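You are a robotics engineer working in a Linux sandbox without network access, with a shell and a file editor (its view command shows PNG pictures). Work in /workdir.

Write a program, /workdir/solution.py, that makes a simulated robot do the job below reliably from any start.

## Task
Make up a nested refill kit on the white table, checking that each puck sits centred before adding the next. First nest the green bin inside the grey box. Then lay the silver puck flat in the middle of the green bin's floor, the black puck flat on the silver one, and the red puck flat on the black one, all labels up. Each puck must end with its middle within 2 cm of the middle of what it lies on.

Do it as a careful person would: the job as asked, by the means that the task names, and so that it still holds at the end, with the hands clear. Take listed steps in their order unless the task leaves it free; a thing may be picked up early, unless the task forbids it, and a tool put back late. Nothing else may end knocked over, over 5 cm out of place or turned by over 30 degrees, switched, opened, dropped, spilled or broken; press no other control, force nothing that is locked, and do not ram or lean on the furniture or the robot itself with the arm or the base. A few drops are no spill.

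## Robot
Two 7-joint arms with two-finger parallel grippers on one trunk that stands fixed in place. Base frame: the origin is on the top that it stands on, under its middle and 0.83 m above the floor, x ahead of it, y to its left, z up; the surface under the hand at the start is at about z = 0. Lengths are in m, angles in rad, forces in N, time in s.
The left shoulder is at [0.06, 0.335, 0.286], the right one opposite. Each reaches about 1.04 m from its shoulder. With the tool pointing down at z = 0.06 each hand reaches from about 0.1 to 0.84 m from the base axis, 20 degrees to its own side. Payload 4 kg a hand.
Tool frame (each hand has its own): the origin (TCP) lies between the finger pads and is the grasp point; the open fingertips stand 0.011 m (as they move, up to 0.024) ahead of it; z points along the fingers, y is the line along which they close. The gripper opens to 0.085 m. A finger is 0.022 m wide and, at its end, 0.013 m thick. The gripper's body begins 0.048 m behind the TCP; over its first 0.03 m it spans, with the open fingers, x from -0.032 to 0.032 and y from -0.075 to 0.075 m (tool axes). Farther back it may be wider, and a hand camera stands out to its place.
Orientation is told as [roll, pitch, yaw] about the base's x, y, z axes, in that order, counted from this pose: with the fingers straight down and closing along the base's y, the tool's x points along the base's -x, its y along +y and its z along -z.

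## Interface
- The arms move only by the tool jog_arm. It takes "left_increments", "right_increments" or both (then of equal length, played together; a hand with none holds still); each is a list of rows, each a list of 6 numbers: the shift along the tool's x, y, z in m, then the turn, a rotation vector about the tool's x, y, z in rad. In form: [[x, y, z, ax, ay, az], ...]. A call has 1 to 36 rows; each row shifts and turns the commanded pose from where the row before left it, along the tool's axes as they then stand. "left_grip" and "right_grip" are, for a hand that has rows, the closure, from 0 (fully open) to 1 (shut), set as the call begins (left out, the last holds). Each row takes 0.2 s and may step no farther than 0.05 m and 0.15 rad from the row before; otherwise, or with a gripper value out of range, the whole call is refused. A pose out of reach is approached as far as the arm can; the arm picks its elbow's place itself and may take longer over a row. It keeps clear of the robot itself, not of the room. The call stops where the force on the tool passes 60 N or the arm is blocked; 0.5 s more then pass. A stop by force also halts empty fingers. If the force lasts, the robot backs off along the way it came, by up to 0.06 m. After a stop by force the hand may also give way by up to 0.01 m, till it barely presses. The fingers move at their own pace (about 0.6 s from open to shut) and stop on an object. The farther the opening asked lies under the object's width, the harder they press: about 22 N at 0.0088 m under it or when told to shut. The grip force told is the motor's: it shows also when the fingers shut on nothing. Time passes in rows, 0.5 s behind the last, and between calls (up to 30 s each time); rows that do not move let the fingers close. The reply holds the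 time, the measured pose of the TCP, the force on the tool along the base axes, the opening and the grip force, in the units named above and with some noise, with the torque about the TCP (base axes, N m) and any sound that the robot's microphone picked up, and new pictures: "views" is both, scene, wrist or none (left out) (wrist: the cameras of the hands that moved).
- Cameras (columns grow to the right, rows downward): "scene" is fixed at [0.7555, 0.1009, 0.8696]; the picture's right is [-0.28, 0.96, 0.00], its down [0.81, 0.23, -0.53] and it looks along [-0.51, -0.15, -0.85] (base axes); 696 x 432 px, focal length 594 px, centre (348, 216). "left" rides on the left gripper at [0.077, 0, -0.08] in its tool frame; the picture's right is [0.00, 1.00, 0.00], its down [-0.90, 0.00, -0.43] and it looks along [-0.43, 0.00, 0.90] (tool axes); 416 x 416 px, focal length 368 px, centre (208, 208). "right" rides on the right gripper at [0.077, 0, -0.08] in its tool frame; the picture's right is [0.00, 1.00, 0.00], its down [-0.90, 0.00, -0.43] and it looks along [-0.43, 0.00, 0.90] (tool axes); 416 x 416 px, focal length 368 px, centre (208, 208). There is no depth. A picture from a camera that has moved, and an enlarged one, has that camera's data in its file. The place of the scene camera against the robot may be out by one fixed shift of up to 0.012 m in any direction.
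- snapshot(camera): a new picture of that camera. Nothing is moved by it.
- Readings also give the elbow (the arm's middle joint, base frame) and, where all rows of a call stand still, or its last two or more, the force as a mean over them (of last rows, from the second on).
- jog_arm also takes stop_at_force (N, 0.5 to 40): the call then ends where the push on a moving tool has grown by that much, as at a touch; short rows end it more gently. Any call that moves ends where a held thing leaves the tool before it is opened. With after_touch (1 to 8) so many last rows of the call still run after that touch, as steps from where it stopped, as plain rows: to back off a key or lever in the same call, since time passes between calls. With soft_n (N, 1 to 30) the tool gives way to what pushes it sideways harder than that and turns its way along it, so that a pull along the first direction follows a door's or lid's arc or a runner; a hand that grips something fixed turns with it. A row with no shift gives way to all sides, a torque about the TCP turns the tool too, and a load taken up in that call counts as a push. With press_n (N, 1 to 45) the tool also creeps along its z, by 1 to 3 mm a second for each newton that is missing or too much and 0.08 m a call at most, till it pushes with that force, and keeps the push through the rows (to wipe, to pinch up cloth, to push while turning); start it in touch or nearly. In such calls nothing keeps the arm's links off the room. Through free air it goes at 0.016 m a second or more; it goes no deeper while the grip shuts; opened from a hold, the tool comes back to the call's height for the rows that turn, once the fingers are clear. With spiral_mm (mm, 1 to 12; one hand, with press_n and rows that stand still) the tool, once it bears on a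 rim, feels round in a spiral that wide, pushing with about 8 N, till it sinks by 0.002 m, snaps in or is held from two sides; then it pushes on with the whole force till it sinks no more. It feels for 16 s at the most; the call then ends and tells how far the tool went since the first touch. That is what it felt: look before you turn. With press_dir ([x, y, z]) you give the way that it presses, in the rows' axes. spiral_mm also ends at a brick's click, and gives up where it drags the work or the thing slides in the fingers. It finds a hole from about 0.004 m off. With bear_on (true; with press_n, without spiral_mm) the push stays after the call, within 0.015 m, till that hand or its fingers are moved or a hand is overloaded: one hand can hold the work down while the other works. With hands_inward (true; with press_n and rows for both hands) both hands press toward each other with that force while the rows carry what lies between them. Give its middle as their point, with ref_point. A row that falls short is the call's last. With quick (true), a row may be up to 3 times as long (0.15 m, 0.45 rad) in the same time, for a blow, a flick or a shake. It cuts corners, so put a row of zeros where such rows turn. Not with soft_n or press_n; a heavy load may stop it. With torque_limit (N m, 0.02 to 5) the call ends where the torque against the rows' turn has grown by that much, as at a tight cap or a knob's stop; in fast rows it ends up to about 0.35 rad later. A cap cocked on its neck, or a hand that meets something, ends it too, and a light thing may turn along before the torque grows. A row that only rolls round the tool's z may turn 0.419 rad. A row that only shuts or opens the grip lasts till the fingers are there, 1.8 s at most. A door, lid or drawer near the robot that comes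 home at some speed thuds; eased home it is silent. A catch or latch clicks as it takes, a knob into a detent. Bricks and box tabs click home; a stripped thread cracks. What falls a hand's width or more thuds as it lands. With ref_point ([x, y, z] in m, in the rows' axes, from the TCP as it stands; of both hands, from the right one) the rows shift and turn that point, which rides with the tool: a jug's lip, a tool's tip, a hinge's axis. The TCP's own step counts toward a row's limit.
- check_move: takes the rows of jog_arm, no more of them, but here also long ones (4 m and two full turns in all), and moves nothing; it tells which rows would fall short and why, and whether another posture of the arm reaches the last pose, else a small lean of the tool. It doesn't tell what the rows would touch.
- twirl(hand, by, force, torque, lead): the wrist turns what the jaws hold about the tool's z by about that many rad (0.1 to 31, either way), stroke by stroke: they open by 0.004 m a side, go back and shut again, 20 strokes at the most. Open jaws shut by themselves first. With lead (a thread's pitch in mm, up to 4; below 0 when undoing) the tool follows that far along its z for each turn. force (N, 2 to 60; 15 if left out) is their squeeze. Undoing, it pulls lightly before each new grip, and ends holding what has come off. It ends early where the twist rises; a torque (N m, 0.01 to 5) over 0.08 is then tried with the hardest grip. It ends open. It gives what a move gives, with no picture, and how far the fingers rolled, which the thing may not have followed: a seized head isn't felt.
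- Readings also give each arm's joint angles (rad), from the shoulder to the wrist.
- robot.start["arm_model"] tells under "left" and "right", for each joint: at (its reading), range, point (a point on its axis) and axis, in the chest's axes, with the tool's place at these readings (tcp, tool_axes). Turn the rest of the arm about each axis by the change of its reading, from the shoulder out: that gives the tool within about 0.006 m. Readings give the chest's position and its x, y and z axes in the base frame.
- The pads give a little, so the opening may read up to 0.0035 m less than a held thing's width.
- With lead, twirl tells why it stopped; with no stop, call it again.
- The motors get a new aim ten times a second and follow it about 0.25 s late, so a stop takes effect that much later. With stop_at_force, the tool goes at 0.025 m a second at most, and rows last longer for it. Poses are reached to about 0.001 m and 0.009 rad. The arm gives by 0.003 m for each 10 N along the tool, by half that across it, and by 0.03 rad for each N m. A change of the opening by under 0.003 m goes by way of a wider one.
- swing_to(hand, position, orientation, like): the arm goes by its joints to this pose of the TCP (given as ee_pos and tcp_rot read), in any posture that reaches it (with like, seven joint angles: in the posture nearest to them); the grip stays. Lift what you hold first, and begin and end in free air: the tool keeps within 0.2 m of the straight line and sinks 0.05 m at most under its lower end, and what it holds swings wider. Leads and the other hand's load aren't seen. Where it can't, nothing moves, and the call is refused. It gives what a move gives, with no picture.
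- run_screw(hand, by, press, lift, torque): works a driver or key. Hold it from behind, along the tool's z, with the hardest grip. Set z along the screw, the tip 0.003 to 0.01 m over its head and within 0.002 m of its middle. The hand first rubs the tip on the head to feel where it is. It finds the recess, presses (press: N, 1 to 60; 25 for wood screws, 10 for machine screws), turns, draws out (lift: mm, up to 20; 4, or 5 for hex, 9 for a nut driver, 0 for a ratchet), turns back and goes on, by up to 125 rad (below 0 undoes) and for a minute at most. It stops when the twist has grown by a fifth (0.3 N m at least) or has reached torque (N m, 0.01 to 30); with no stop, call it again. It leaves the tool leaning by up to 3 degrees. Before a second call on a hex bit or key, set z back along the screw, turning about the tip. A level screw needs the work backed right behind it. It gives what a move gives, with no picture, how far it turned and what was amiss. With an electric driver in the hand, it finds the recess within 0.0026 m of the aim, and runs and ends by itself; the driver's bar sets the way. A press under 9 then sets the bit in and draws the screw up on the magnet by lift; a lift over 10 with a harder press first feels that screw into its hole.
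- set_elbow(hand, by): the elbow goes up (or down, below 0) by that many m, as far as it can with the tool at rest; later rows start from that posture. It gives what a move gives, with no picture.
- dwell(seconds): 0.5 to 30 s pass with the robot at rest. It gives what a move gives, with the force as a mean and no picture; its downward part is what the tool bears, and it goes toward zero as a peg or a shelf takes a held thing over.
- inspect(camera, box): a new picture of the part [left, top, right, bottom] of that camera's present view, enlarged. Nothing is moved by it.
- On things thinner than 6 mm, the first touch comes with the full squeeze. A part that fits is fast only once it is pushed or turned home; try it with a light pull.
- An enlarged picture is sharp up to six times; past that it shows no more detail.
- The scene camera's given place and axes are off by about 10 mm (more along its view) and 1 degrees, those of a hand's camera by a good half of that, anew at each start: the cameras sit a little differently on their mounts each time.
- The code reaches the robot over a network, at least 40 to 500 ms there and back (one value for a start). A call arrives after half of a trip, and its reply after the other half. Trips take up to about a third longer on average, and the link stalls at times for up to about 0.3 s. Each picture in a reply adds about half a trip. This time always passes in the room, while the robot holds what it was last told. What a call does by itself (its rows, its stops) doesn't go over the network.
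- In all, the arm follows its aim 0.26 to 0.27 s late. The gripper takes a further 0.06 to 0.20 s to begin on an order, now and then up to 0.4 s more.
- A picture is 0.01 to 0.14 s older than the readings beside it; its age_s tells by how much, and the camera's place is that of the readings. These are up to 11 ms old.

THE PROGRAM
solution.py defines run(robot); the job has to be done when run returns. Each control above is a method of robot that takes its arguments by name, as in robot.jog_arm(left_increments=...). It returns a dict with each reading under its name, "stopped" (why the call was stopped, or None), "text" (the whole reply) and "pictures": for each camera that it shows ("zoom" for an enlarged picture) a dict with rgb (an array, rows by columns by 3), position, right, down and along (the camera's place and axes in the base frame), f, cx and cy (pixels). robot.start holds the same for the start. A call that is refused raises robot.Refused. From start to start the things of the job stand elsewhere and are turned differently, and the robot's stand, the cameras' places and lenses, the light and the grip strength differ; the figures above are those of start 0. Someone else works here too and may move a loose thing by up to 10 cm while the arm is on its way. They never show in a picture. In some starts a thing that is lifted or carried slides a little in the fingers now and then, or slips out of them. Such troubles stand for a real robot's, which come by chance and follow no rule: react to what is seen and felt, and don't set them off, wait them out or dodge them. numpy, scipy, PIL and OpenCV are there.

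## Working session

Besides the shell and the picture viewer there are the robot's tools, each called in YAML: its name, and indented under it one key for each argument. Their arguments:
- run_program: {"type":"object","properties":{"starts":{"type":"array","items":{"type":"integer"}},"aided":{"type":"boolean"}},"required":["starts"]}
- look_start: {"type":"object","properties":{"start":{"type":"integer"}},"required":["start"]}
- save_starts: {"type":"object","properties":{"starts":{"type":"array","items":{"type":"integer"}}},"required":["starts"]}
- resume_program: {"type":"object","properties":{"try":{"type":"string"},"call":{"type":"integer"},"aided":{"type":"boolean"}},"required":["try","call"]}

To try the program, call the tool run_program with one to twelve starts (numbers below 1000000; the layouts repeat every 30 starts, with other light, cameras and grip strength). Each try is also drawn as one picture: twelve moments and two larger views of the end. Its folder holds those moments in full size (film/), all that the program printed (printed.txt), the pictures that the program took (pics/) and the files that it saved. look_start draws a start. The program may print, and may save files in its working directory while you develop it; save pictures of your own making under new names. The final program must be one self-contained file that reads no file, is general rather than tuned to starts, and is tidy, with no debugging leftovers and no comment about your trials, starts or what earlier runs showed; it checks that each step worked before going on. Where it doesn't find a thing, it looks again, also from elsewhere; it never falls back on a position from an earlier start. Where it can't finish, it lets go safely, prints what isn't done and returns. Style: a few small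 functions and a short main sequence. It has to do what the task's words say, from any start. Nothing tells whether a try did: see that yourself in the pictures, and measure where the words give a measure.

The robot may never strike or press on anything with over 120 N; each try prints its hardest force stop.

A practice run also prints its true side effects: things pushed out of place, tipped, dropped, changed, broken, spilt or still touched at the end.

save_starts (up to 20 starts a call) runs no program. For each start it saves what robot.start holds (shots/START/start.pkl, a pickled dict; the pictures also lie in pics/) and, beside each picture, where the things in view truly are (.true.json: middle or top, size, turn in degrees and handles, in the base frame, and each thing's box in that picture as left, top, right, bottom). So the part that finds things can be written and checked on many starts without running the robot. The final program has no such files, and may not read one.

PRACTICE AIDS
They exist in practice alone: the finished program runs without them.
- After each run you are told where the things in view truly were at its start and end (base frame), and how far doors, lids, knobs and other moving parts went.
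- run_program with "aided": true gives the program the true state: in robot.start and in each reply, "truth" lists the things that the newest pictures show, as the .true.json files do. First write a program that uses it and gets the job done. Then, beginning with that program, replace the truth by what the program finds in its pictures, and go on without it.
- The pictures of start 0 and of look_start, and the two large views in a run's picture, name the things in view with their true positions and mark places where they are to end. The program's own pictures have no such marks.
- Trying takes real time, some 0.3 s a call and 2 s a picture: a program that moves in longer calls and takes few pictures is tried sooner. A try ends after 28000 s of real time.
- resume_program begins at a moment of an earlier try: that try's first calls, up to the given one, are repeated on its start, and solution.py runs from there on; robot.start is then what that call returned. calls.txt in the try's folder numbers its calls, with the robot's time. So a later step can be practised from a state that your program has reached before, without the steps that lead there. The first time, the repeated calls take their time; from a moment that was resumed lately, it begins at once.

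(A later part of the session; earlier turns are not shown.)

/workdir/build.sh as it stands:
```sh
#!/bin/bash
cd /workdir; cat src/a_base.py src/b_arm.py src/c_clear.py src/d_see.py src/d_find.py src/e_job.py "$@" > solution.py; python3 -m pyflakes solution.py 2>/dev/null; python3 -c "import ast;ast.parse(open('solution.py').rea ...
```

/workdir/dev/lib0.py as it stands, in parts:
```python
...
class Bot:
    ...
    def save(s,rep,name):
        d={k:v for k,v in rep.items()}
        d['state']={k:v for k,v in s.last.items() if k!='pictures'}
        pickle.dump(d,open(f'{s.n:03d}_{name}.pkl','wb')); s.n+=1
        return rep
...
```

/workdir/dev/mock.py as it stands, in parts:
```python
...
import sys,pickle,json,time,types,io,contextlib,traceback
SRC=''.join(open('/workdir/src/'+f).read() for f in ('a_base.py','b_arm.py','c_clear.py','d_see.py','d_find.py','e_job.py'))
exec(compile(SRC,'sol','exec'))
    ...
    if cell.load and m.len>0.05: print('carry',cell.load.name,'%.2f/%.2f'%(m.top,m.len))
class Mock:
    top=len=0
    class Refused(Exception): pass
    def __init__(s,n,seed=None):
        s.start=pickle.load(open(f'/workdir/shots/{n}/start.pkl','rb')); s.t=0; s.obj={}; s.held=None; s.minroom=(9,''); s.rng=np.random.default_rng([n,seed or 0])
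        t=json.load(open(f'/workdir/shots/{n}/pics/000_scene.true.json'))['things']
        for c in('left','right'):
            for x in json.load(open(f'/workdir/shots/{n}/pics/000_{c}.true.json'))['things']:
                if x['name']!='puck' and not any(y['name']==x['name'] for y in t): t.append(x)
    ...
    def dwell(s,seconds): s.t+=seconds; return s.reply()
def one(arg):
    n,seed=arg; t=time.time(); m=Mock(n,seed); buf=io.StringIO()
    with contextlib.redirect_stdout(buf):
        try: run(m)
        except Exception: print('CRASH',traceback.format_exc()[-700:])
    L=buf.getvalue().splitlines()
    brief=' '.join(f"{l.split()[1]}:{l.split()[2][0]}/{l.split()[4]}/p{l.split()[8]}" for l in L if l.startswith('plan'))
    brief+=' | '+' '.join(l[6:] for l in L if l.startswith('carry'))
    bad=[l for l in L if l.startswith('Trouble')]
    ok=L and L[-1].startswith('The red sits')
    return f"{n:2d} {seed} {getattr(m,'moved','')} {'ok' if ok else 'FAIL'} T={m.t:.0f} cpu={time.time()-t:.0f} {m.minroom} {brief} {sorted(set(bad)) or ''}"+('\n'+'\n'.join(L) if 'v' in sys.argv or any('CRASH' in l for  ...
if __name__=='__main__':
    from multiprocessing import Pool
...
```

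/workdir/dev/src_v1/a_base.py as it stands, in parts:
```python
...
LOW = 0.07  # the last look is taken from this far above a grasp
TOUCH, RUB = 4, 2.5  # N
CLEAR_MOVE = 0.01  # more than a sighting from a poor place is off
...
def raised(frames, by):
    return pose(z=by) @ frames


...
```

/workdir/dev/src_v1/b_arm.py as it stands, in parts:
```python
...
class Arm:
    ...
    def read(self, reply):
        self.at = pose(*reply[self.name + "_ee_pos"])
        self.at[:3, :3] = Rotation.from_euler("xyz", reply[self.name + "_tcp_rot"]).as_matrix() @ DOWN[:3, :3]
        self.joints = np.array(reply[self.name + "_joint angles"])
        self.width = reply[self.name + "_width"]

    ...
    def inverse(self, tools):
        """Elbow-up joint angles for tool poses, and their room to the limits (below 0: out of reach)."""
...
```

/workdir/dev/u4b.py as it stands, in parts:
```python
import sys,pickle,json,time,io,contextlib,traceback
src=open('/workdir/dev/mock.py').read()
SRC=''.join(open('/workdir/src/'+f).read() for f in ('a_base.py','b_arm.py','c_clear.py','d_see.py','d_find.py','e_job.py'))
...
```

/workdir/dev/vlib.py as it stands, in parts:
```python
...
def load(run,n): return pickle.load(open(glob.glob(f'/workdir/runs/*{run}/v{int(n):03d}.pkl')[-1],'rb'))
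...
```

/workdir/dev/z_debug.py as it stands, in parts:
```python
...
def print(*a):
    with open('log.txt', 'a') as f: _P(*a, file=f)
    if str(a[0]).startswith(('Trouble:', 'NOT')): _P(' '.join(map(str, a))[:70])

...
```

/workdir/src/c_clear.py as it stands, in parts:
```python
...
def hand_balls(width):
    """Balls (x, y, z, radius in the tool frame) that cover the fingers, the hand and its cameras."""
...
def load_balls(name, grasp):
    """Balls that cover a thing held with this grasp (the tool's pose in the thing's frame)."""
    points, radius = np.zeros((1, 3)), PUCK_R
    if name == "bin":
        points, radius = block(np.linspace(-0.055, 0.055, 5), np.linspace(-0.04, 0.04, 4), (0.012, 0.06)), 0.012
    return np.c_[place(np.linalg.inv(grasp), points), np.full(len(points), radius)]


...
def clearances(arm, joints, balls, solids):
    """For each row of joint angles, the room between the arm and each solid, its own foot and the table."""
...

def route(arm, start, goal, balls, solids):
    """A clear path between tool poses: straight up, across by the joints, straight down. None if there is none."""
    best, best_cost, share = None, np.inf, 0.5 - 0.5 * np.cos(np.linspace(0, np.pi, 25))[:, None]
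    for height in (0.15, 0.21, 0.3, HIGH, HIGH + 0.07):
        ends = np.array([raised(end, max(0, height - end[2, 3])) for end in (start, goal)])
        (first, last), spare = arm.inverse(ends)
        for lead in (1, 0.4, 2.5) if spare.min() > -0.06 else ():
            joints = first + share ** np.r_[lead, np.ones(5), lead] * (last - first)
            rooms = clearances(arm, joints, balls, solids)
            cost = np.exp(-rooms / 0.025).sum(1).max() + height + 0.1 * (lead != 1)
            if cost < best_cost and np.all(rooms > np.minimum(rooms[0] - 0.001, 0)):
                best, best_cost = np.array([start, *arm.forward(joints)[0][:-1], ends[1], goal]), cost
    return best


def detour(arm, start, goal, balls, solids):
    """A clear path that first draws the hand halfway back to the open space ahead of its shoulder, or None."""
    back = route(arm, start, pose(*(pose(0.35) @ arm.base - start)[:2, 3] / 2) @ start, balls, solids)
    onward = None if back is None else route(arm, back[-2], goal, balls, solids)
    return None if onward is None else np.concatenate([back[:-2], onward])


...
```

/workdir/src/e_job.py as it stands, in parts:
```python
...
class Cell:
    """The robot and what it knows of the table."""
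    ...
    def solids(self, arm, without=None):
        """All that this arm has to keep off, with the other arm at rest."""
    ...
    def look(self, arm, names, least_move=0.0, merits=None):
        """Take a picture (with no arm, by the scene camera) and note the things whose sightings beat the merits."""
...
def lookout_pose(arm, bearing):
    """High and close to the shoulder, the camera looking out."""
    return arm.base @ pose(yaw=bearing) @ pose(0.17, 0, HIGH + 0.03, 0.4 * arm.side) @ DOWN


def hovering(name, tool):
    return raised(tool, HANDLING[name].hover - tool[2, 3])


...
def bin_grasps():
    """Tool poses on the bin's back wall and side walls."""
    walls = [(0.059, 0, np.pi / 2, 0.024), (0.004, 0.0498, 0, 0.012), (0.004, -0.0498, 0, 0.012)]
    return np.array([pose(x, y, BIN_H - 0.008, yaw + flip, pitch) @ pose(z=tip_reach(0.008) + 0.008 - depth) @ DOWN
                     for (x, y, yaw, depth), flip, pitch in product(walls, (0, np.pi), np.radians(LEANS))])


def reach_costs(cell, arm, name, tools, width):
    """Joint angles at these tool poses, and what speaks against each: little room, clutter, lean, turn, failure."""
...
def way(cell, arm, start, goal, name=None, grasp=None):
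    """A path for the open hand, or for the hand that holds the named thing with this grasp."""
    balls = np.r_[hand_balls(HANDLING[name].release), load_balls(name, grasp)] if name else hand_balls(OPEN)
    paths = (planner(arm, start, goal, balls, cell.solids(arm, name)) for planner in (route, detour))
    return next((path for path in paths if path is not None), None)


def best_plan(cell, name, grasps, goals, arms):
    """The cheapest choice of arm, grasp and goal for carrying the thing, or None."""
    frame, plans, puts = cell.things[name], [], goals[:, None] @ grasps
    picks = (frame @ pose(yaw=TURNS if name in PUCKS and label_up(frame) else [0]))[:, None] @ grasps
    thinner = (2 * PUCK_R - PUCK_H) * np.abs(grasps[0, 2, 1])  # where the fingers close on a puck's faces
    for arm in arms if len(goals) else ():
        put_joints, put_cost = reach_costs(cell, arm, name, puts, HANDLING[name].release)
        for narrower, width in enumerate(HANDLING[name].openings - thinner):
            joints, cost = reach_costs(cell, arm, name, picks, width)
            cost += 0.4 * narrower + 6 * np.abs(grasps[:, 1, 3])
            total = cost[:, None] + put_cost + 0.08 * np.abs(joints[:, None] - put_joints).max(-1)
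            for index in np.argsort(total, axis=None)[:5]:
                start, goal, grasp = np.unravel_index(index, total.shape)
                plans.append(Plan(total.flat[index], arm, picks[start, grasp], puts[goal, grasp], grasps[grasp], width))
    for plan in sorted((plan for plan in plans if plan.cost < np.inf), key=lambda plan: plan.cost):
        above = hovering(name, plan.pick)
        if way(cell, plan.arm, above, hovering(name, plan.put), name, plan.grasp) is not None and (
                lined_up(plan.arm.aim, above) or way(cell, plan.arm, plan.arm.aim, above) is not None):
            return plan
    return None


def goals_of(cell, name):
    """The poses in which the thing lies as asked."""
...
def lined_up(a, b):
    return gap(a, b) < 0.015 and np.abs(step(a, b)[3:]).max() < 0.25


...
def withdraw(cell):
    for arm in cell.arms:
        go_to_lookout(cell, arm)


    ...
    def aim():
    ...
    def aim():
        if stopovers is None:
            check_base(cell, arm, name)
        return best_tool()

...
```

```bash
cd /workdir; export OMP_NUM_THREADS=1 OPENBLAS_NUM_THREADS=1; nproc; cat > dev/u5.py <<'EOF'
"""Carry height of the best bin plans, per layout."""
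import sys,pickle,json,time,io,contextlib,traceback
src=open('/workdir/dev/mock.py').read()
SRC=''.join(open('/workdir/src/'+f).read() for f in ('a_base.py','b_arm.py','c_clear.py','d_see.py','d_find.py','e_job.py'))
exec(compile(SRC,'sol','exec'))
exec(src[src.index('class Mock'):src.index('def one(arg)')])
def low(arm,start,goal,balls,solids):
    share=0.5-0.5*np.cos(np.linspace(0,np.pi,25))[:,None]; out=[]
    for height in (0.15,0.21,0.3,.4,.47):
        ends=np.array([raised(e,max(0,height-e[2,3])) for e in (start,goal)]); (f,la),sp=arm.inverse(ends); best=-1
        for lead in (1,.4,2.5):
            J=f+share**np.r_[lead,np.ones(5),lead]*(la-f); r=clearances(arm,J,balls,solids)
            if r.min()>best: best=r.min(); who=r.min(0).argmin()
        out.append(f'{best*1000:.0f}@{who}')
    return ' '.join(out)
def one(n):
    m=Mock(n); c=Cell(m); c.things.update(m.obj); c.eyes.clutter*=0; name='bin'; grasps=bin_grasps(); puts=goals_of(c,name)[:,None]@grasps; picks=(c.things[name]@grasps)[None]; o=f'{n}\n'; L=[]
    for arm in c.arms:
        arm.aim=lookout_pose(arm,arm.rest); arm.joints=arm.inverse(arm.aim[None])[0][0]
        pj,pc=reach_costs(c,arm,name,puts,0.024); j,cost=reach_costs(c,arm,name,picks,0.04); cost+=6*np.abs(grasps[:,1,3])
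        total=cost[:,None]+pc+0.08*np.abs(j[:,None]-pj).max(-1)
        for rank,i in enumerate(np.argsort(total,axis=None)[:12]):
            s,g,k=np.unravel_index(i,total.shape)
            if total.flat[i]<99:
                balls=np.r_[hand_balls(0.024),load_balls(name,grasps[k])]
                w=way(c,arm,hovering(name,picks[s,k]),hovering(name,puts[g,k]),name,grasps[k])
                L.append((total.flat[i],f"  {arm.name[0]} #{rank} c{total.flat[i]:.1f} wall{k//18} dj {np.round((pj[g,k]-j[s,k])[[0,6]],1)} top {0 if w is None else w[:,2,3].max():.2f} | {low(arm,hovering(name,picks[s,k]),hovering(name,puts[g,k]),balls,c.solids(arm,name))}"))
    L.sort(); return o+'\n'.join(t for k,(cst,t) in enumerate(L) if k<2 or (float(t.split('top ')[1][:4])<0.26 and sum(float(u.split('top ')[1][:4])<0.26 for _,u in L[:k])<2))
if __name__=='__main__':
    from multiprocessing import Pool
    with Pool(2) as p:
        for r in p.imap(one,[0,2,3,4,11,12,14,15,19,24,26,28]): print(r)
EOF
time python3 dev/u5.py
```

```text
1
0
  r #0 c0.8 wall0 dj [ 0.2 -2. ] top 0.31 | 49@8 62@2 66@7 67@7 75@4
  r #1 c0.9 wall0 dj [ 0.1 -1.9] top 0.30 | 46@8 62@2 66@7 66@4 72@5
  r #10 c1.5 wall0 dj [-0.1 -1.4] top 0.21 | 29@8 41@4 49@4 35@5 41@5
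  r #11 c1.5 wall1 dj [0.1 1.2] top 0.22 | 38@8 39@7 68@7 98@4 101@4
2
  l #0 c1.6 wall0 dj [ 2.  -1.7] top 0.47 | 27@7 27@7 27@7 28@7 73@7
  l #1 c1.9 wall0 dj [2.  0.9] top 0.32 | 5@6 5@6 5@6 5@6 19@6
  l #3 c2.0 wall0 dj [ 2.1 -0.9] top 0.21 | 26@9 27@7 27@7 29@7 72@7
  l #5 c2.0 wall0 dj [ 2.1 -0.9] top 0.21 | 26@9 27@7 27@7 29@7 72@7
3
  l #0 c0.9 wall0 dj [ 0.7 -1. ] top 0.47 | 17@7 17@7 17@7 19@7 73@7
  l #1 c1.0 wall0 dj [ 0.6 -0.7] top 0.18 | 17@7 17@7 17@7 19@7 73@7
  l #3 c1.4 wall0 dj [ 0.6 -0.5] top 0.18 | 17@7 17@7 17@7 19@7 74@7
4
  l #0 c1.2 wall0 dj [1.  0.2] top 0.47 | 10@7 10@7 27@7 59@7 95@7
  l #1 c1.3 wall0 dj [1.  0.2] top 0.40 | 16@7 16@7 29@7 59@7 95@7
  r #0 c1.6 wall2 dj [0.2 1.8] top 0.22 | 37@8 45@2 43@4 39@4 40@4
  r #1 c1.7 wall1 dj [0.  1.9] top 0.23 | 26@7 26@7 24@6 48@6 66@4
11
  l #0 c0.7 wall0 dj [ 0.2 -0.5] top 0.31 | 51@8 81@8 115@15 127@15 166@15
  l #1 c0.7 wall0 dj [ 0.1 -0.3] top 0.31 | 51@8 81@8 115@15 127@15 166@15
12
  l #0 c2.4 wall1 dj [ 1.3 -1.5] top 0.47 | -13@7 -13@7 15@7 29@7 71@7
  l #1 c2.5 wall2 dj [2.  0.7] top 0.31 | -30@7 -22@7 21@7 22@7 70@7
  l #4 c3.0 wall2 dj [ 1.8 -1.4] top 0.00 | -16@7 -13@7 -12@7 -12@7 45@7
  l #6 c3.0 wall1 dj [1.8 0.7] top 0.00 | -30@7 -23@7 -3@7 -6@7 58@7
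14
  l #0 c2.2 wall2 dj [0.9 0.1] top 0.48 | 23@7 27@7 58@7 78@15 103@7
  l #1 c2.2 wall2 dj [0.9 0.1] top 0.41 | 6@7 7@7 39@7 78@15 104@7
15
  l #0 c0.8 wall0 dj [1.1 0. ] top 0.30 | 39@2 46@2 89@7 89@7 117@7
  l #1 c0.9 wall0 dj [1.1 0. ] top 0.30 | 39@2 46@2 89@7 89@7 117@7
  r #0 c0.9 wall0 dj [0.2 1.9] top 0.21 | 39@2 44@4 38@4 36@4 35@4
  r #2 c1.2 wall0 dj [ 0.3 -1.7] top 0.23 | 39@2 46@2 65@4 60@4 61@4
19
  l #0 c1.3 wall0 dj [1.6 0.9] top 0.40 | 7@7 8@7 39@7 85@15 115@7
  l #1 c1.7 wall0 dj [1.7 0.7] top 0.40 | -6@7 -6@7 22@7 87@7 115@7
  r #0 c2.2 wall1 dj [-0.4  1.1] top 0.19 | 13@3 8@4 -30@6 -22@6 -7@6
  r #1 c2.6 wall1 dj [-0.1  3.4] top 0.18 | 8@10 8@4 -0@6 -4@6 20@6
24
  l #0 c1.2 wall0 dj [ 0.3 -0.7] top 0.31 | 50@8 65@15 65@15 83@15 134@15
  l #1 c1.2 wall0 dj [ 0.2 -0.5] top 0.31 | 50@8 65@15 65@15 83@15 134@15
26
  l #0 c1.3 wall0 dj [1.2 0.2] top 0.40 | 18@7 19@7 38@7 63@7 98@7
  l #1 c1.4 wall0 dj [1.1 0.3] top 0.47 | 15@7 19@7 43@7 63@7 97@7
  r #0 c1.7 wall2 dj [0.  1.7] top 0.21 | 36@8 42@7 29@6 42@4 53@4
  r #1 c1.9 wall2 dj [ 0.1 -1.8] top 0.22 | 37@8 42@7 40@6 57@6 56@6
28
  l #0 c1.4 wall0 dj [ 0.8 -0.6] top 0.30 | 46@9 56@15 57@15 76@15 130@15
  l #1 c1.6 wall0 dj [ 0.7 -0.5] top 0.30 | 44@9 56@15 57@15 76@15 130@15
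real	0m57.858s
user	1m47.747s
sys	0m0.469s
```

```bash
cd /workdir; export OMP_NUM_THREADS=1 OPENBLAS_NUM_THREADS=1; python3 - <<'EOF'
def sub(p,pairs):
    s=open(p).read()
    for a,b in pairs:
        assert s.count(a)==1,(p,a); s=s.replace(a,b)
    open(p,'w').write(s)
sub('src/a_base.py',[('''TOUCH, RUB = 4''','''FALL_COST = 3  # for each m of height while carrying, since a thing may slip
TOUCH, RUB = 4''')])
sub('src/c_clear.py',[
('def route(arm, start, goal, balls, solids):','def route(arm, start, goal, balls, solids, height_cost):'),
('.sum(1).max() + height + 0.1','.sum(1).max() + height_cost * height + 0.1'),
('def detour(arm, start, goal, balls, solids):','def detour(arm, start, goal, *terms):'),
('/ 2) @ start, balls, solids)','/ 2) @ start, *terms)'),
('back[-2], goal, balls, solids)','back[-2], goal, *terms)')])
sub('src/e_job.py',[
('''    paths = (planner(arm, start, goal, balls, cell.solids(arm, name)) for planner in (route, detour))
    return next((path for path in paths if path is not None), None)
''','''    terms = balls, cell.solids(arm, name), FALL_COST if name else 1
    direct = route(arm, start, goal, *terms)
    return detour(arm, start, goal, *terms) if direct is None else direct


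def carry_cost(cell, name, plan):
    """What it costs to carry the thing as high as this plan needs; infinite if one of its ways is barred."""
    arm, above = plan.arm, hovering(name, plan.pick)
    carry = way(cell, arm, above, hovering(name, plan.put), name, plan.grasp)
    if carry is None or (not lined_up(arm.aim, above) and way(cell, arm, arm.aim, above) is None):
        return np.inf
    return FALL_COST * (carry[:, 2, 3].max() - above[2, 3])
'''),
('''    for plan in sorted((plan for plan in plans if plan.cost < np.inf), key=lambda plan: plan.cost):
        above = hovering(name, plan.pick)
        if way(cell, plan.arm, above, hovering(name, plan.put), name, plan.grasp) is not None and (
                lined_up(plan.arm.aim, above) or way(cell, plan.arm, plan.arm.aim, above) is not None):
            return plan
    return None
''','''    best, least = None, np.inf
    for plan in sorted(plans, key=lambda plan: plan.cost):
        cost = plan.cost + carry_cost(cell, name, plan) if plan.cost + 0.1 < least else np.inf
        if cost < least:
            best, least = plan, cost
    return best
''')])
EOF
./build.sh; (python3 dev/mock.py "list(range(30))+[192]" "[None]" > dev/mock_f.txt 2>&1; cut -c1-230 dev/mock_f.txt)
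```

```text
 1415  8288 66649 solution.py
Still running in the background as job /tmp/bash_jobs.1000/81b5f121019b (pid 3593).
```

```bash
cd /workdir; cut -c1-230 dev/mock_f.txt
```

```text
 0 None  ok T=181 cpu=52 (0.025, 'cross screwdriver right jog t=72') bin:r/0.7/p0 silver:r/2.4/p0 black:l/3.2/p8 red:r/1.8/p8 | bin 0.22/0.27 silver 0.21/0.47 black 0.21/0.31 red 0.21/0.58 
 1 None  ok T=176 cpu=50 (0.018, 'cross screwdriver right jog t=74') bin:r/1.6/p0 silver:r/2.5/p0 black:l/3.5/p-8 red:l/1.5/p8 | bin 0.23/0.36 silver 0.21/0.41 black 0.21/0.36 red 0.16/0.29 
 2 None  ok T=159 cpu=48 (0.017, 'cross screwdriver left jog t=78') bin:l/1.6/p16 silver:l/2.4/p0 black:l/3.5/p8 red:l/1.5/p16 | bin 0.18/0.55 silver 0.21/0.31 black 0.21/0.25 red 0.21/0.27 
 3 None  ok T=166 cpu=46 (0.012, 'binder left jog t=2') bin:l/0.7/p-8 silver:l/2.5/p0 black:l/3.1/p-16 red:l/1.6/p-8 | bin 0.18/0.26 silver 0.21/0.25 black 0.21/0.31 red 0.15/0.35 
 4 None  ok T=192 cpu=56 (0.01, 'binder left jog t=34') bin:l/1.0/p-8 silver:r/2.6/p0 black:l/3.6/p-16 red:l/1.9/p-16 | bin 0.18/0.28 silver 0.21/0.38 black 0.21/0.26 red 0.15/0.41 
 5 None  ok T=170 cpu=41 (0.021, 'mast left jog t=114') bin:r/1.4/p0 silver:r/2.5/p0 black:l/3.2/p-8 red:l/1.5/p8 | bin 0.20/0.37 silver 0.21/0.28 black 0.21/0.27 red 0.15/0.22 
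 6 None  ok T=147 cpu=42 (0.02, 'mast right jog t=92') bin:r/1.4/p0 silver:r/2.3/p0 black:r/3.1/p8 red:r/1.3/p8 | bin 0.22/0.36 silver 0.21/0.30 black 0.21/0.28 red 0.21/0.34 
 7 None  ok T=168 cpu=36 (0.009, 'mast left jog t=112') bin:r/0.6/p0 silver:r/2.8/p-8 black:l/4.2/p16 red:l/1.7/p16 | bin 0.21/0.37 silver 0.21/0.29 black 0.21/0.32 red 0.15/0.23 
 8 None  ok T=176 cpu=29 (0.047, 'binder left jog t=79') bin:r/1.0/p-8 silver:l/3.3/p8 black:l/3.1/p-8 red:l/2.3/p-24 | bin 0.19/0.30 silver 0.16/0.27 black 0.15/0.24 red 0.15/0.34 
 9 None  ok T=167 cpu=37 (0.014, 'cross screwdriver right jog t=81') bin:r/0.8/p8 silver:r/2.4/p0 black:r/3.2/p-16 red:r/2.5/p-24 | bin 0.18/0.21 silver 0.21/0.39 black 0.21/0.35 red 0.22/0.65 
10 None  ok T=157 cpu=37 (0.025, 'mast right jog t=101') bin:r/0.7/p0 silver:r/2.3/p0 black:r/2.9/p-8 red:r/1.3/p-8 | bin 0.18/0.32 silver 0.21/0.34 black 0.21/0.35 red 0.21/0.52 
11 None  ok T=171 cpu=30 (0.015, 'cross screwdriver left jog t=73') bin:l/0.6/p0 silver:l/2.9/p8 black:l/4.7/p-32 red:l/3.4/p-32 | bin 0.22/0.23 silver 0.22/0.45 black 0.21/0.31 red 0.21/0.60 
12 None  ok T=183 cpu=41 (0.013, 'mast left jog t=115') bin:l/2.5/p-16 silver:l/2.4/p0 black:l/3.3/p-16 red:r/2.5/p-24 | bin 0.31/0.71 silver 0.22/0.34 black 0.21/0.28 red 0.21/0.55 
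13 None  ok T=166 cpu=38 (0.023, 'mast left jog t=109') bin:r/1.0/p8 silver:l/2.6/p0 black:l/3.0/p8 red:l/1.3/p8 | bin 0.20/0.46 silver 0.21/0.29 black 0.21/0.34 red 0.21/0.34 
14 None  ok T=193 cpu=40 (0.01, 'mast right jog t=124') bin:l/2.1/p-16 silver:l/2.4/p0 black:r/3.5/p8 red:l/1.5/p8 | bin 0.21/0.28 silver 0.21/0.29 black 0.22/0.43 red 0.21/0.42 
15 None  ok T=189 cpu=42 (0.033, 'binder left jog t=2') bin:r/0.9/p8 silver:r/2.4/p0 black:r/3.0/p8 red:r/1.8/p-8 | bin 0.21/0.31 silver 0.21/0.40 black 0.21/0.34 red 0.21/0.61 
16 None  ok T=182 cpu=35 (0.007, 'mast right jog t=108') bin:l/1.0/p8 silver:r/2.5/p0 black:r/4.0/p16 red:l/2.9/p-24 | bin 0.21/0.31 silver 0.21/0.48 black 0.22/0.27 red 0.15/0.45 
17 None  ok T=173 cpu=39 (0.002, 'mast left jog t=109') bin:r/0.9/p0 silver:l/2.6/p0 black:l/3.9/p8 red:r/2.3/p-16 | bin 0.20/0.35 silver 0.21/0.26 black 0.21/0.26 red 0.21/0.36 
18 None  ok T=179 cpu=45 (0.006, 'binder right jog t=44') bin:r/1.5/p24 silver:r/2.4/p0 black:r/4.3/p-24 red:r/1.4/p-8 | bin 0.18/0.35 silver 0.21/0.29 black 0.21/0.32 red 0.21/0.63 
19 None  ok T=174 cpu=40 (0.039, 'binder left jog t=52') bin:l/1.1/p-16 silver:l/2.8/p8 black:l/3.0/p-8 red:r/1.9/p-16 | bin 0.30/0.64 silver 0.23/0.48 black 0.21/0.28 red 0.22/0.57 
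20 None  ok T=179 cpu=42 (0.039, 'binder right jog t=33') bin:r/1.2/p-8 silver:r/2.6/p0 black:l/3.3/p-8 red:r/1.7/p8 | bin 0.18/0.37 silver 0.21/0.31 black 0.21/0.41 red 0.21/0.72 
21 None  ok T=165 cpu=46 (0.019, 'mast right jog t=89') bin:r/1.3/p0 silver:r/2.5/p0 black:r/3.2/p8 red:r/1.5/p8 | bin 0.19/0.29 silver 0.21/0.39 black 0.21/0.30 red 0.21/0.39 
22 None  ok T=166 cpu=39 (0.031, 'binder right jog t=46') bin:r/0.8/p8 silver:r/2.4/p0 black:l/3.1/p-8 red:l/1.3/p8 | bin 0.19/0.32 silver 0.21/0.33 black 0.21/0.26 red 0.22/0.33 
23 None  ok T=167 cpu=36 (0.019, 'binder right jog t=36') bin:r/1.7/p0 silver:r/2.4/p0 black:r/3.4/p-16 red:r/1.4/p-8 | bin 0.22/0.27 silver 0.21/0.46 black 0.21/0.62 red 0.21/0.67 
24 None  ok T=174 cpu=41 (0.094, 'cross screwdriver left jog t=144') bin:l/1.1/p-8 silver:l/3.1/p-16 black:l/4.3/p-24 red:l/2.1/p-16 | bin 0.22/0.27 silver 0.22/0.35 black 0.21/0.33 red 0.21/0.47 
25 None  ok T=153 cpu=48 (0.016, 'cross screwdriver right jog t=71') bin:r/0.7/p0 silver:r/2.3/p0 black:r/3.1/p-8 red:r/1.3/p-8 | bin 0.19/0.35 silver 0.21/0.31 black 0.21/0.29 red 0.21/0.36 
26 None  ok T=184 cpu=42 (0.0, 'mast right jog t=124') bin:l/1.1/p-16 silver:r/2.8/p0 black:r/4.9/p-8 red:r/1.6/p-16 | bin 0.18/0.30 silver 0.21/0.27 black 0.21/0.25 red 0.22/0.39 
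27 None  ok T=166 cpu=43 (0.016, 'cross screwdriver right jog t=68') bin:r/0.6/p0 silver:r/2.4/p0 black:l/4.1/p-16 red:l/2.0/p-24 | bin 0.23/0.34 silver 0.21/0.56 black 0.15/0.30 red 0.21/0.45 
28 None  ok T=183 cpu=51 (0.056, 'cross screwdriver right jog t=90') bin:l/1.3/p-16 silver:r/2.7/p8 black:r/3.1/p8 red:r/1.5/p-8 | bin 0.21/0.32 silver 0.21/0.46 black 0.21/0.27 red 0.23/0.72 
29 None  ok T=204 cpu=47 (0.009, 'binder left jog t=56') bin:l/2.0/p-8 silver:r/2.5/p0 black:l/3.9/p-16 red:r/1.7/p8 | bin 0.47/0.85 silver 0.22/0.48 black 0.21/0.56 red 0.23/0.87 
192 None  ok T=183 cpu=43 (0.013, 'mast left jog t=114') bin:l/2.5/p-16 silver:l/2.4/p0 black:l/3.3/p-16 red:r/2.5/p-24 | bin 0.31/0.71 silver 0.22/0.34 black 0.21/0.28 red 0.21/0.55 
```

```bash
cd /workdir; cat dev/mkresume.py | head -30; cut -c1-200 dev/z_res170.py | tail -20
```

```text
"""Write a harness that takes up a logged try from a given view on."""
import sys,pickle,numpy as np
run,n=sys.argv[1],int(sys.argv[2]); st=int(run.split('start')[1])
v=pickle.load(open(f'/workdir/runs/{run}/v{n:03d}.pkl','rb')); w=pickle.load(open(f'/workdir/runs/{run}/v{n+1:03d}.pkl','rb'))
s=pickle.load(open(f'/workdir/shots/{st}/start.pkl','rb'))
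known={k:f.tolist() for k,f in v['known'].items()}
known.update({k:w['known'][k].tolist() for k in sys.argv[3:]})
print(f'''
_MODEL = {dict(arm_model=s['arm_model'], **{'chest position': list(s['chest position'])})!r}
_KNOWN, _SHIFTS = {known!r}, { {k:x.tolist() for k,x in v['shifts'].items()}!r}
def survey(cell):
    cell.things = {{k: np.array(f) for k, f in _KNOWN.items()}}; cell.laid = set(BASES)
    cell.eyes.shifts = {{k: np.array(x) for k, x in _SHIFTS.items()}}; cell.eyes.pad_views = dict(left=[0] * 4, right=[0] * 4); cell.eyes.clutter[:] = 0
    _S['last'] = dict(cell.things)
_run2 = run
def run(robot):
    robot.start.update(_MODEL); _run2(robot)
''')

_MODEL = {'arm_model': {'left': {'at': [0.27454, 0.14172, -0.39951, 1.52437, 0.05515, 1.48667, 2.46667], 'range': [[-3.05433, 3.05433], [-2.19911, 2.19911], [-3.05433, 3.05433], [0.03491, 2.53073], [-
_KNOWN, _SHIFTS = {'binder': [[-0.9982719938746958, 0.058762456087538426, 0.0, 0.5488961622774043], [-0.058762456087538155, -0.9982719938746961, 0.0, 0.4093694061330274], [0.0, 0.0, 1.0000000000000007
def survey(cell):
    cell.things = {k: np.array(f) for k, f in _KNOWN.items()}; cell.laid = set(BASES)
    cell.eyes.shifts = {k: np.array(x) for k, x in _SHIFTS.items()}; cell.eyes.pad_views = dict(left=[0] * 4, right=[0] * 4); cell.eyes.clutter[:] = 0
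    _S['last'] = dict(cell.things)
_run2 = run
def run(robot):
    robot.start.update(_MODEL); _run2(robot)
```

```bash
cd /workdir; python3 - <<'EOF'
import pickle
s=pickle.load(open('shots/192/start.pkl','rb')); d=pickle.load(open('dev/u1.pkl','rb'))
open('dev/z_res192.py','w').write(f'''
_MODEL = {dict(arm_model=s['arm_model'], **{'chest position': list(s['chest position'])})!r}
_KNOWN = { {k:f.tolist() for k,f in d['things'].items()}!r}
def survey(cell):
    cell.things = {{k: np.array(f) for k, f in _KNOWN.items()}}; cell.eyes.clutter[:] = 0
    withdraw(cell); print('withdrawn', np.round(cell.arms[1].at[:3, 3], 3))
    for arm in cell.arms: cell.look(arm, ['bin'], 1)
_run2 = run
def run(robot):
    robot.start.update(_MODEL); _run2(robot)
''')
EOF
./build.sh dev/z_res192.py
```

```text
 1425  8613 69620 solution.py
```

resume_program:
  try: "028_start192"
  call: 17

```text
start 192: the program ran to its end; ended at 771 s after 231 calls; force stops 0; side effects: silver puck doesn't lie flat; picture: runs/033_start192/film.png
truly, at the start (base frame, m): parts bin middle [0.217, 0.437, 0.036], turned -115.0 degrees; spare box top [0.266, 0.032, 0.004], turned -9.0 degrees; puck middle [0.348, -0.202, 0.01], turned 119.0 degrees; first green parts bin top [0.217, 0.438, 0.003], turned -115.0 degrees; puck middle [0.104, -0.065, 0.01], turned -42.0 degrees; puck middle [0.215, -0.394, 0.01], turned 114.0 degrees; ring binder middle [0.5, 0.4, 0.159], turned -90.0 degrees; clipboard middle [0.56, 0.142, 0.009], turned 0.0 degrees; cross screwdriver middle [0.46, -0.208, 0.015], turned -84.0 degrees; parts box middle [0.266, 0.032, 0.03], turned -9.0 degrees
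truly, at the end (base frame, m): parts bin middle [0.266, 0.037, 0.04], turned 81.0 degrees; puck middle [0.057, -0.053, 0.019], turned -56.0 degrees; puck middle [0.104, -0.065, 0.01], turned -42.0 degrees; puck middle [0.215, -0.394, 0.01], turned 114.0 degrees; spray bottle trigger middle [0.42, -0.683, 0.225], turned to -0.0 degrees (shut 0.0, open 20.0); ring binder middle [0.5, 0.4, 0.159], turned -90.0 degrees
truly, parts that move: spray bottle trigger turns from 0 (shut) to 20 (open) degrees: -0 at the start, -0 to -0 on the way, -0 at the end
withdrawn [ 0.227 -0.364  0.43 ]
Trouble: the silver is not in the fingers
Trouble: stopped in row 7 (left hand): the held thing left the tool; the commanded pose is now the measured one
Trouble: stopped in row 30 (left hand): the held thing left the tool; the commanded pose is now the measured one
Trouble: the silver cannot be found
Trouble: the silver is not where it was
Trouble: the silver is not where it was
Trouble: the silver is not where it was
Trouble: the silver is not where it was
Trouble: the silver is not where it was
Trouble: the silver is not where it was
The bin sits on the box, 4 mm off its middle.
NOT DONE: the silver does not sit on the bin.
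NOT DONE: the black does not sit on the silver.
NOT DONE: the red does not sit on the black.
```

View /workdir/runs/033_start192/film.png

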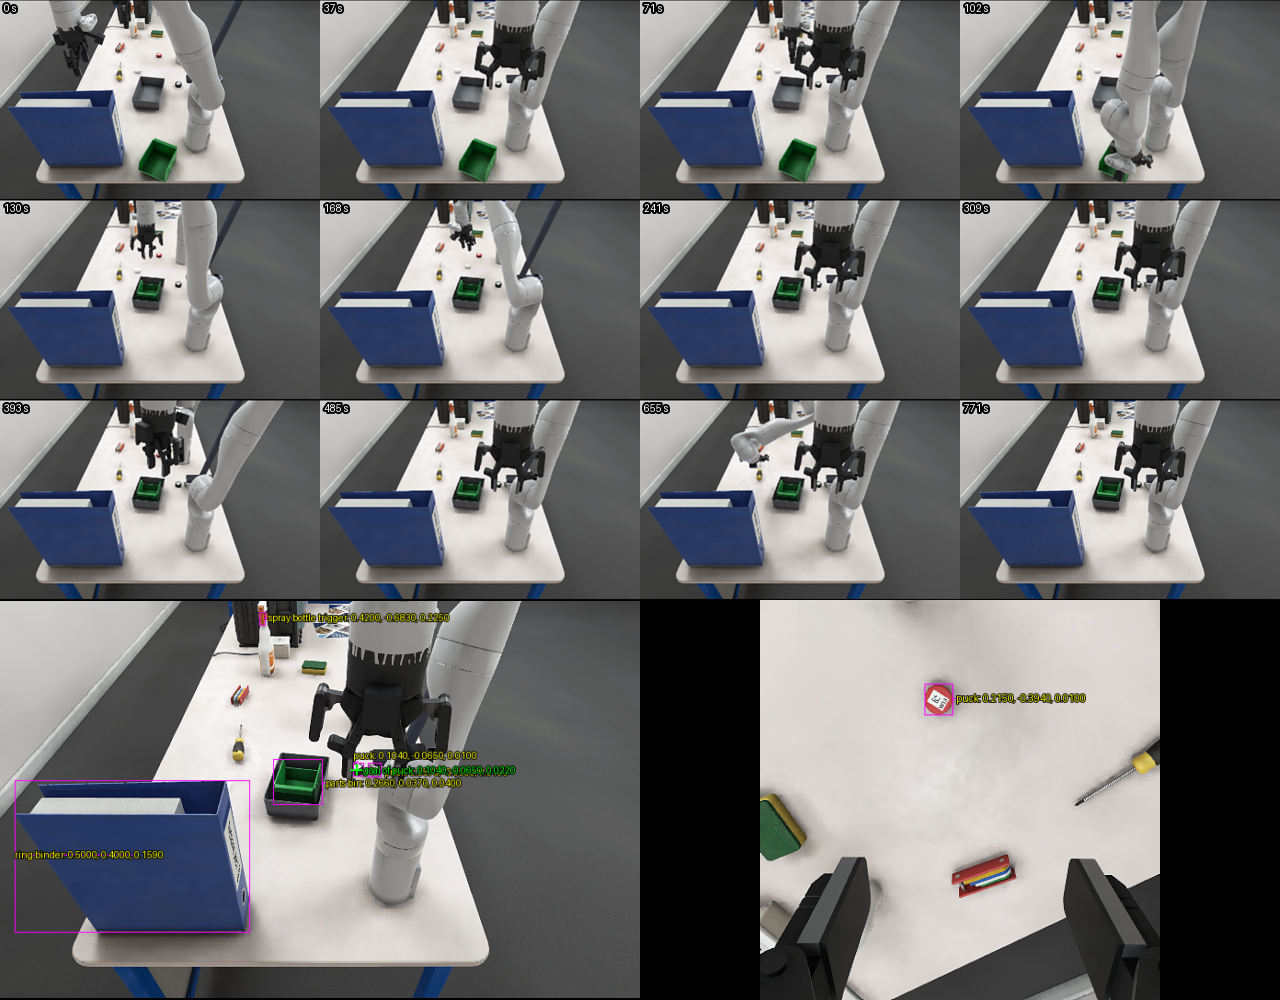

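```bash
cd /workdir; ./build.sh; ls runs/033_start192/pics/*.png | xargs -n1 basename | tr '\n' ' '; echo; awk '{printf "%s:%s:%s ", $1,$2,substr($4,1,3)}' runs/033_start192/calls.txt
```

```text
 1415  8288 66649 solution.py
024_right.png 028_left.png 029_right.png 034_right.png 040_left.png 044_left.png 047_left.png 054_left.png 060_left.png 063_left.png 066_left.png 069_left.png 079_left.png 082_left.png 085_left.png 099_right.png 103_right.png 106_right.png 109_right.png 111_right.png 117_left.png 121_left.png 136_right.png 138_right.png 142_right.png 144_right.png 146_right.png 149_right.png 151_right.png 155_left.png 157_left.png 161_right.png 164_left.png 167_left.png 169_left.png 171_left.png 173_scene.png 175_right.png 178_right.png 180_right.png 184_right.png 186_right.png 188_right.png 190_right.png 193_right.png 196_left.png 200_right.png 203_right.png 208_right.png 210_right.png 214_right.png 217_right.png 222_left.png 226_left.png 232_right.png 236_right.png 238_right.png 243_right.png 245_right.png 248_left.png 251_right.png 255_right.png 259_right.png 261_right.png 265_right.png 268_right.png 271_right.png 275_right.png 277_right.png 282_right.png 284_right.png 289_left.png 
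1:1.2:jog 2:2.2:jog 3:4.4:swi 4:4.5:sna 5:11.3:swi 6:11.4:sna 7:18.7:swi 8:18.7:sna 9:27.9:swi 10:27.9:sna 11:37.0:swi 12:37.1:sna 13:46.4:jog 14:47.8:set 15:47.8:sna 16:53.1:jog 17:53.2:sna 18:59.0:jog 19:62.0:swi 20:62.1:sna 21:64.7:sna 22:70.8:jog 23:72.2:set 24:72.3:sna 25:79.8:jog 26:83.0:swi 27:88.7:jog 28:88.8:sna 29:94.2:jog 30:95.0:jog 31:95.0:sna 32:101.8:jog 33:101.8:sna 34:106.4:jog 35:108.0:jog 36:115.2:jog 37:117.4:set 38:117.5:sna 39:119.3:jog 40:122.5:jog 41:123.7:jog 42:124.9:jog 43:125.0:sna 44:129.8:jog 45:129.8:sna 46:140.2:jog 47:140.3:sna 48:145.3:jog 49:146.3:jog 50:146.4:sna 51:150.5:jog 52:151.7:jog 53:153.3:dwe 54:154.1:jog 55:155.3:jog 56:157.1:jog 57:159.4:jog 58:159.5:sna 59:168.4:jog 60:168.4:sna 61:172.4:jog 62:173.4:jog 63:173.5:sna 64:177.6:jog 65:179.3:jog 66:182.3:jog 67:183.9:dwe 68:184.7:jog 69:185.9:jog 70:186.9:jog 71:195.5:jog 72:196.9:jog 73:202.7:swi 74:205.2:jog 75:205.2:sna 76:211.0:jog 77:212.2:set 78:212.3:sna 79:219.6:jog 80:221.0:swi 81:221.1:sna 82:226.5:swi 83:226.6:sna 84:234.2:jog 85:234.3:sna 86:241.1:jog 87:244.7:swi 88:249.9:jog 89:251.9:set 90:251.9:sna 91:255.4:jog 92:256.4:jog 93:256.5:sna 94:261.0:jog 95:262.7:jog 96:264.7:jog 97:271.6:jog 98:273.1:dwe 99:273.9:jog 100:275.1:jog 101:276.1:jog 102:284.8:jog 103:285.6:jog 104:293.2:swi 105:295.6:jog 106:295.7:sna 107:301.1:jog 108:301.1:sna 109:307.1:jog 110:309.0:swi 111:309.1:sna 112:314.4:swi 113:314.5:sna 114:320.2:swi 115:320.3:sna 116:326.9:swi 117:327.0:sna 118:332.2:swi 119:332.2:sna 120:341.5:swi 121:347.5:swi 122:347.6:sna 123:353.9:swi 124:353.9:sna 125:365.3:swi 126:371.4:swi 127:371.4:sna 128:381.4:swi 129:385.5:swi 130:385.6:sna 131:392.5:swi 132:392.6:sna 133:398.8:swi 134:398.8:sna 135:404.3:swi 136:404.3:sna 137:409.5:swi 138:409.6:sna 139:416.4:jog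 140:416.5:sna 141:419.7:dwe 142:422.9:jog 143:423.0:sna 144:428.5:jog 145:428.6:sna 146:434.6:jog 147:436.2:swi 148:436.3:sna 149:441.7:swi 150:441.7:sna 151:448.0:swi 152:448.1:sna 153:455.2:swi 154:455.3:sna 155:460.9:swi 156:460.9:sna 157:469.5:swi 158:475.5:swi 159:475.5:sna 160:485.2:swi 161:488.7:jog 162:488.7:sna 163:502.3:jog 164:504.4:set 165:504.5:sna 166:507.1:dwe 167:507.9:jog 168:511.3:jog 169:511.4:sna 170:518.6:jog 171:518.6:sna 172:529.4:jog 173:530.6:jog 174:531.8:swi 175:531.9:sna 176:538.7:jog 177:538.7:sna 178:547.3:jog 179:550.4:swi 180:555.4:jog 181:557.1:set 182:557.2:sna 183:559.6:dwe 184:560.6:jog 185:565.1:jog 186:565.2:sna 187:572.8:jog 188:578.1:swi 189:586.3:jog 190:587.1:jog 191:587.1:sna 192:589.5:dwe 193:590.3:jog 194:593.6:jog 195:593.7:sna 196:600.3:jog 197:600.4:sna 198:611.2:jog 199:612.4:jog 200:613.8:swi 201:613.8:sna 202:619.4:swi 203:619.5:sna 204:624.4:swi 205:630.4:swi 206:630.4:sna 207:639.8:swi 208:643.0:jog 209:643.1:sna 210:655.1:jog 211:657.2:set 212:657.3:sna 213:659.8:dwe 214:660.6:jog 215:663.9:jog 216:664.0:sna 217:670.1:jog 218:670.1:sna 219:681.1:jog 220:682.3:jog 221:683.5:swi 222:683.5:sna 223:690.4:jog 224:690.5:sna 225:703.1:jog 226:705.9:set 227:706.0:sna 228:708.7:dwe 229:709.5:jog 230:712.9:jog 231:713.0:sna 232:718.9:jog 233:719.0:sna 234:730.0:jog 235:731.2:jog 236:732.2:swi 237:732.3:sna 238:740.1:jog 239:740.1:sna 240:748.5:jog 241:751.6:swi 242:756.7:jog 243:758.4:set 244:758.5:sna 245:761.2:dwe 246:762.0:jog 247:766.5:jog 248:770.9:swi 
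```

```bash
cd /workdir; cat > dev/mont2.py <<'EOF'
import sys,glob
from PIL import Image, ImageDraw
d=sys.argv[1]; names=sys.argv[2].split(','); cols=int(sys.argv[3]) if len(sys.argv)>3 else 6; S=min(416,1560//cols)
im=Image.new('RGB',(cols*S,-(-len(names)//cols)*S))
for k,n in enumerate(names):
    f=glob.glob(f'/workdir/runs/{d}/pics/{n}_*.png')[0]
    a=Image.open(f).convert('RGB').resize((S,S)); ImageDraw.Draw(a).text((4,4),f.split('/')[-1][:-4],fill=(255,0,0)); im.paste(a,((k%cols)*S,(k//cols)*S))
im.save('/workdir/dev/m.png')
EOF
python3 dev/mont2.py 033_start192 079,082,085,099,109,111,117,121,136,142,161,164,196,200,203,208,214,217,222,226,232,236,243,248 6
```

```text
(no output)
```

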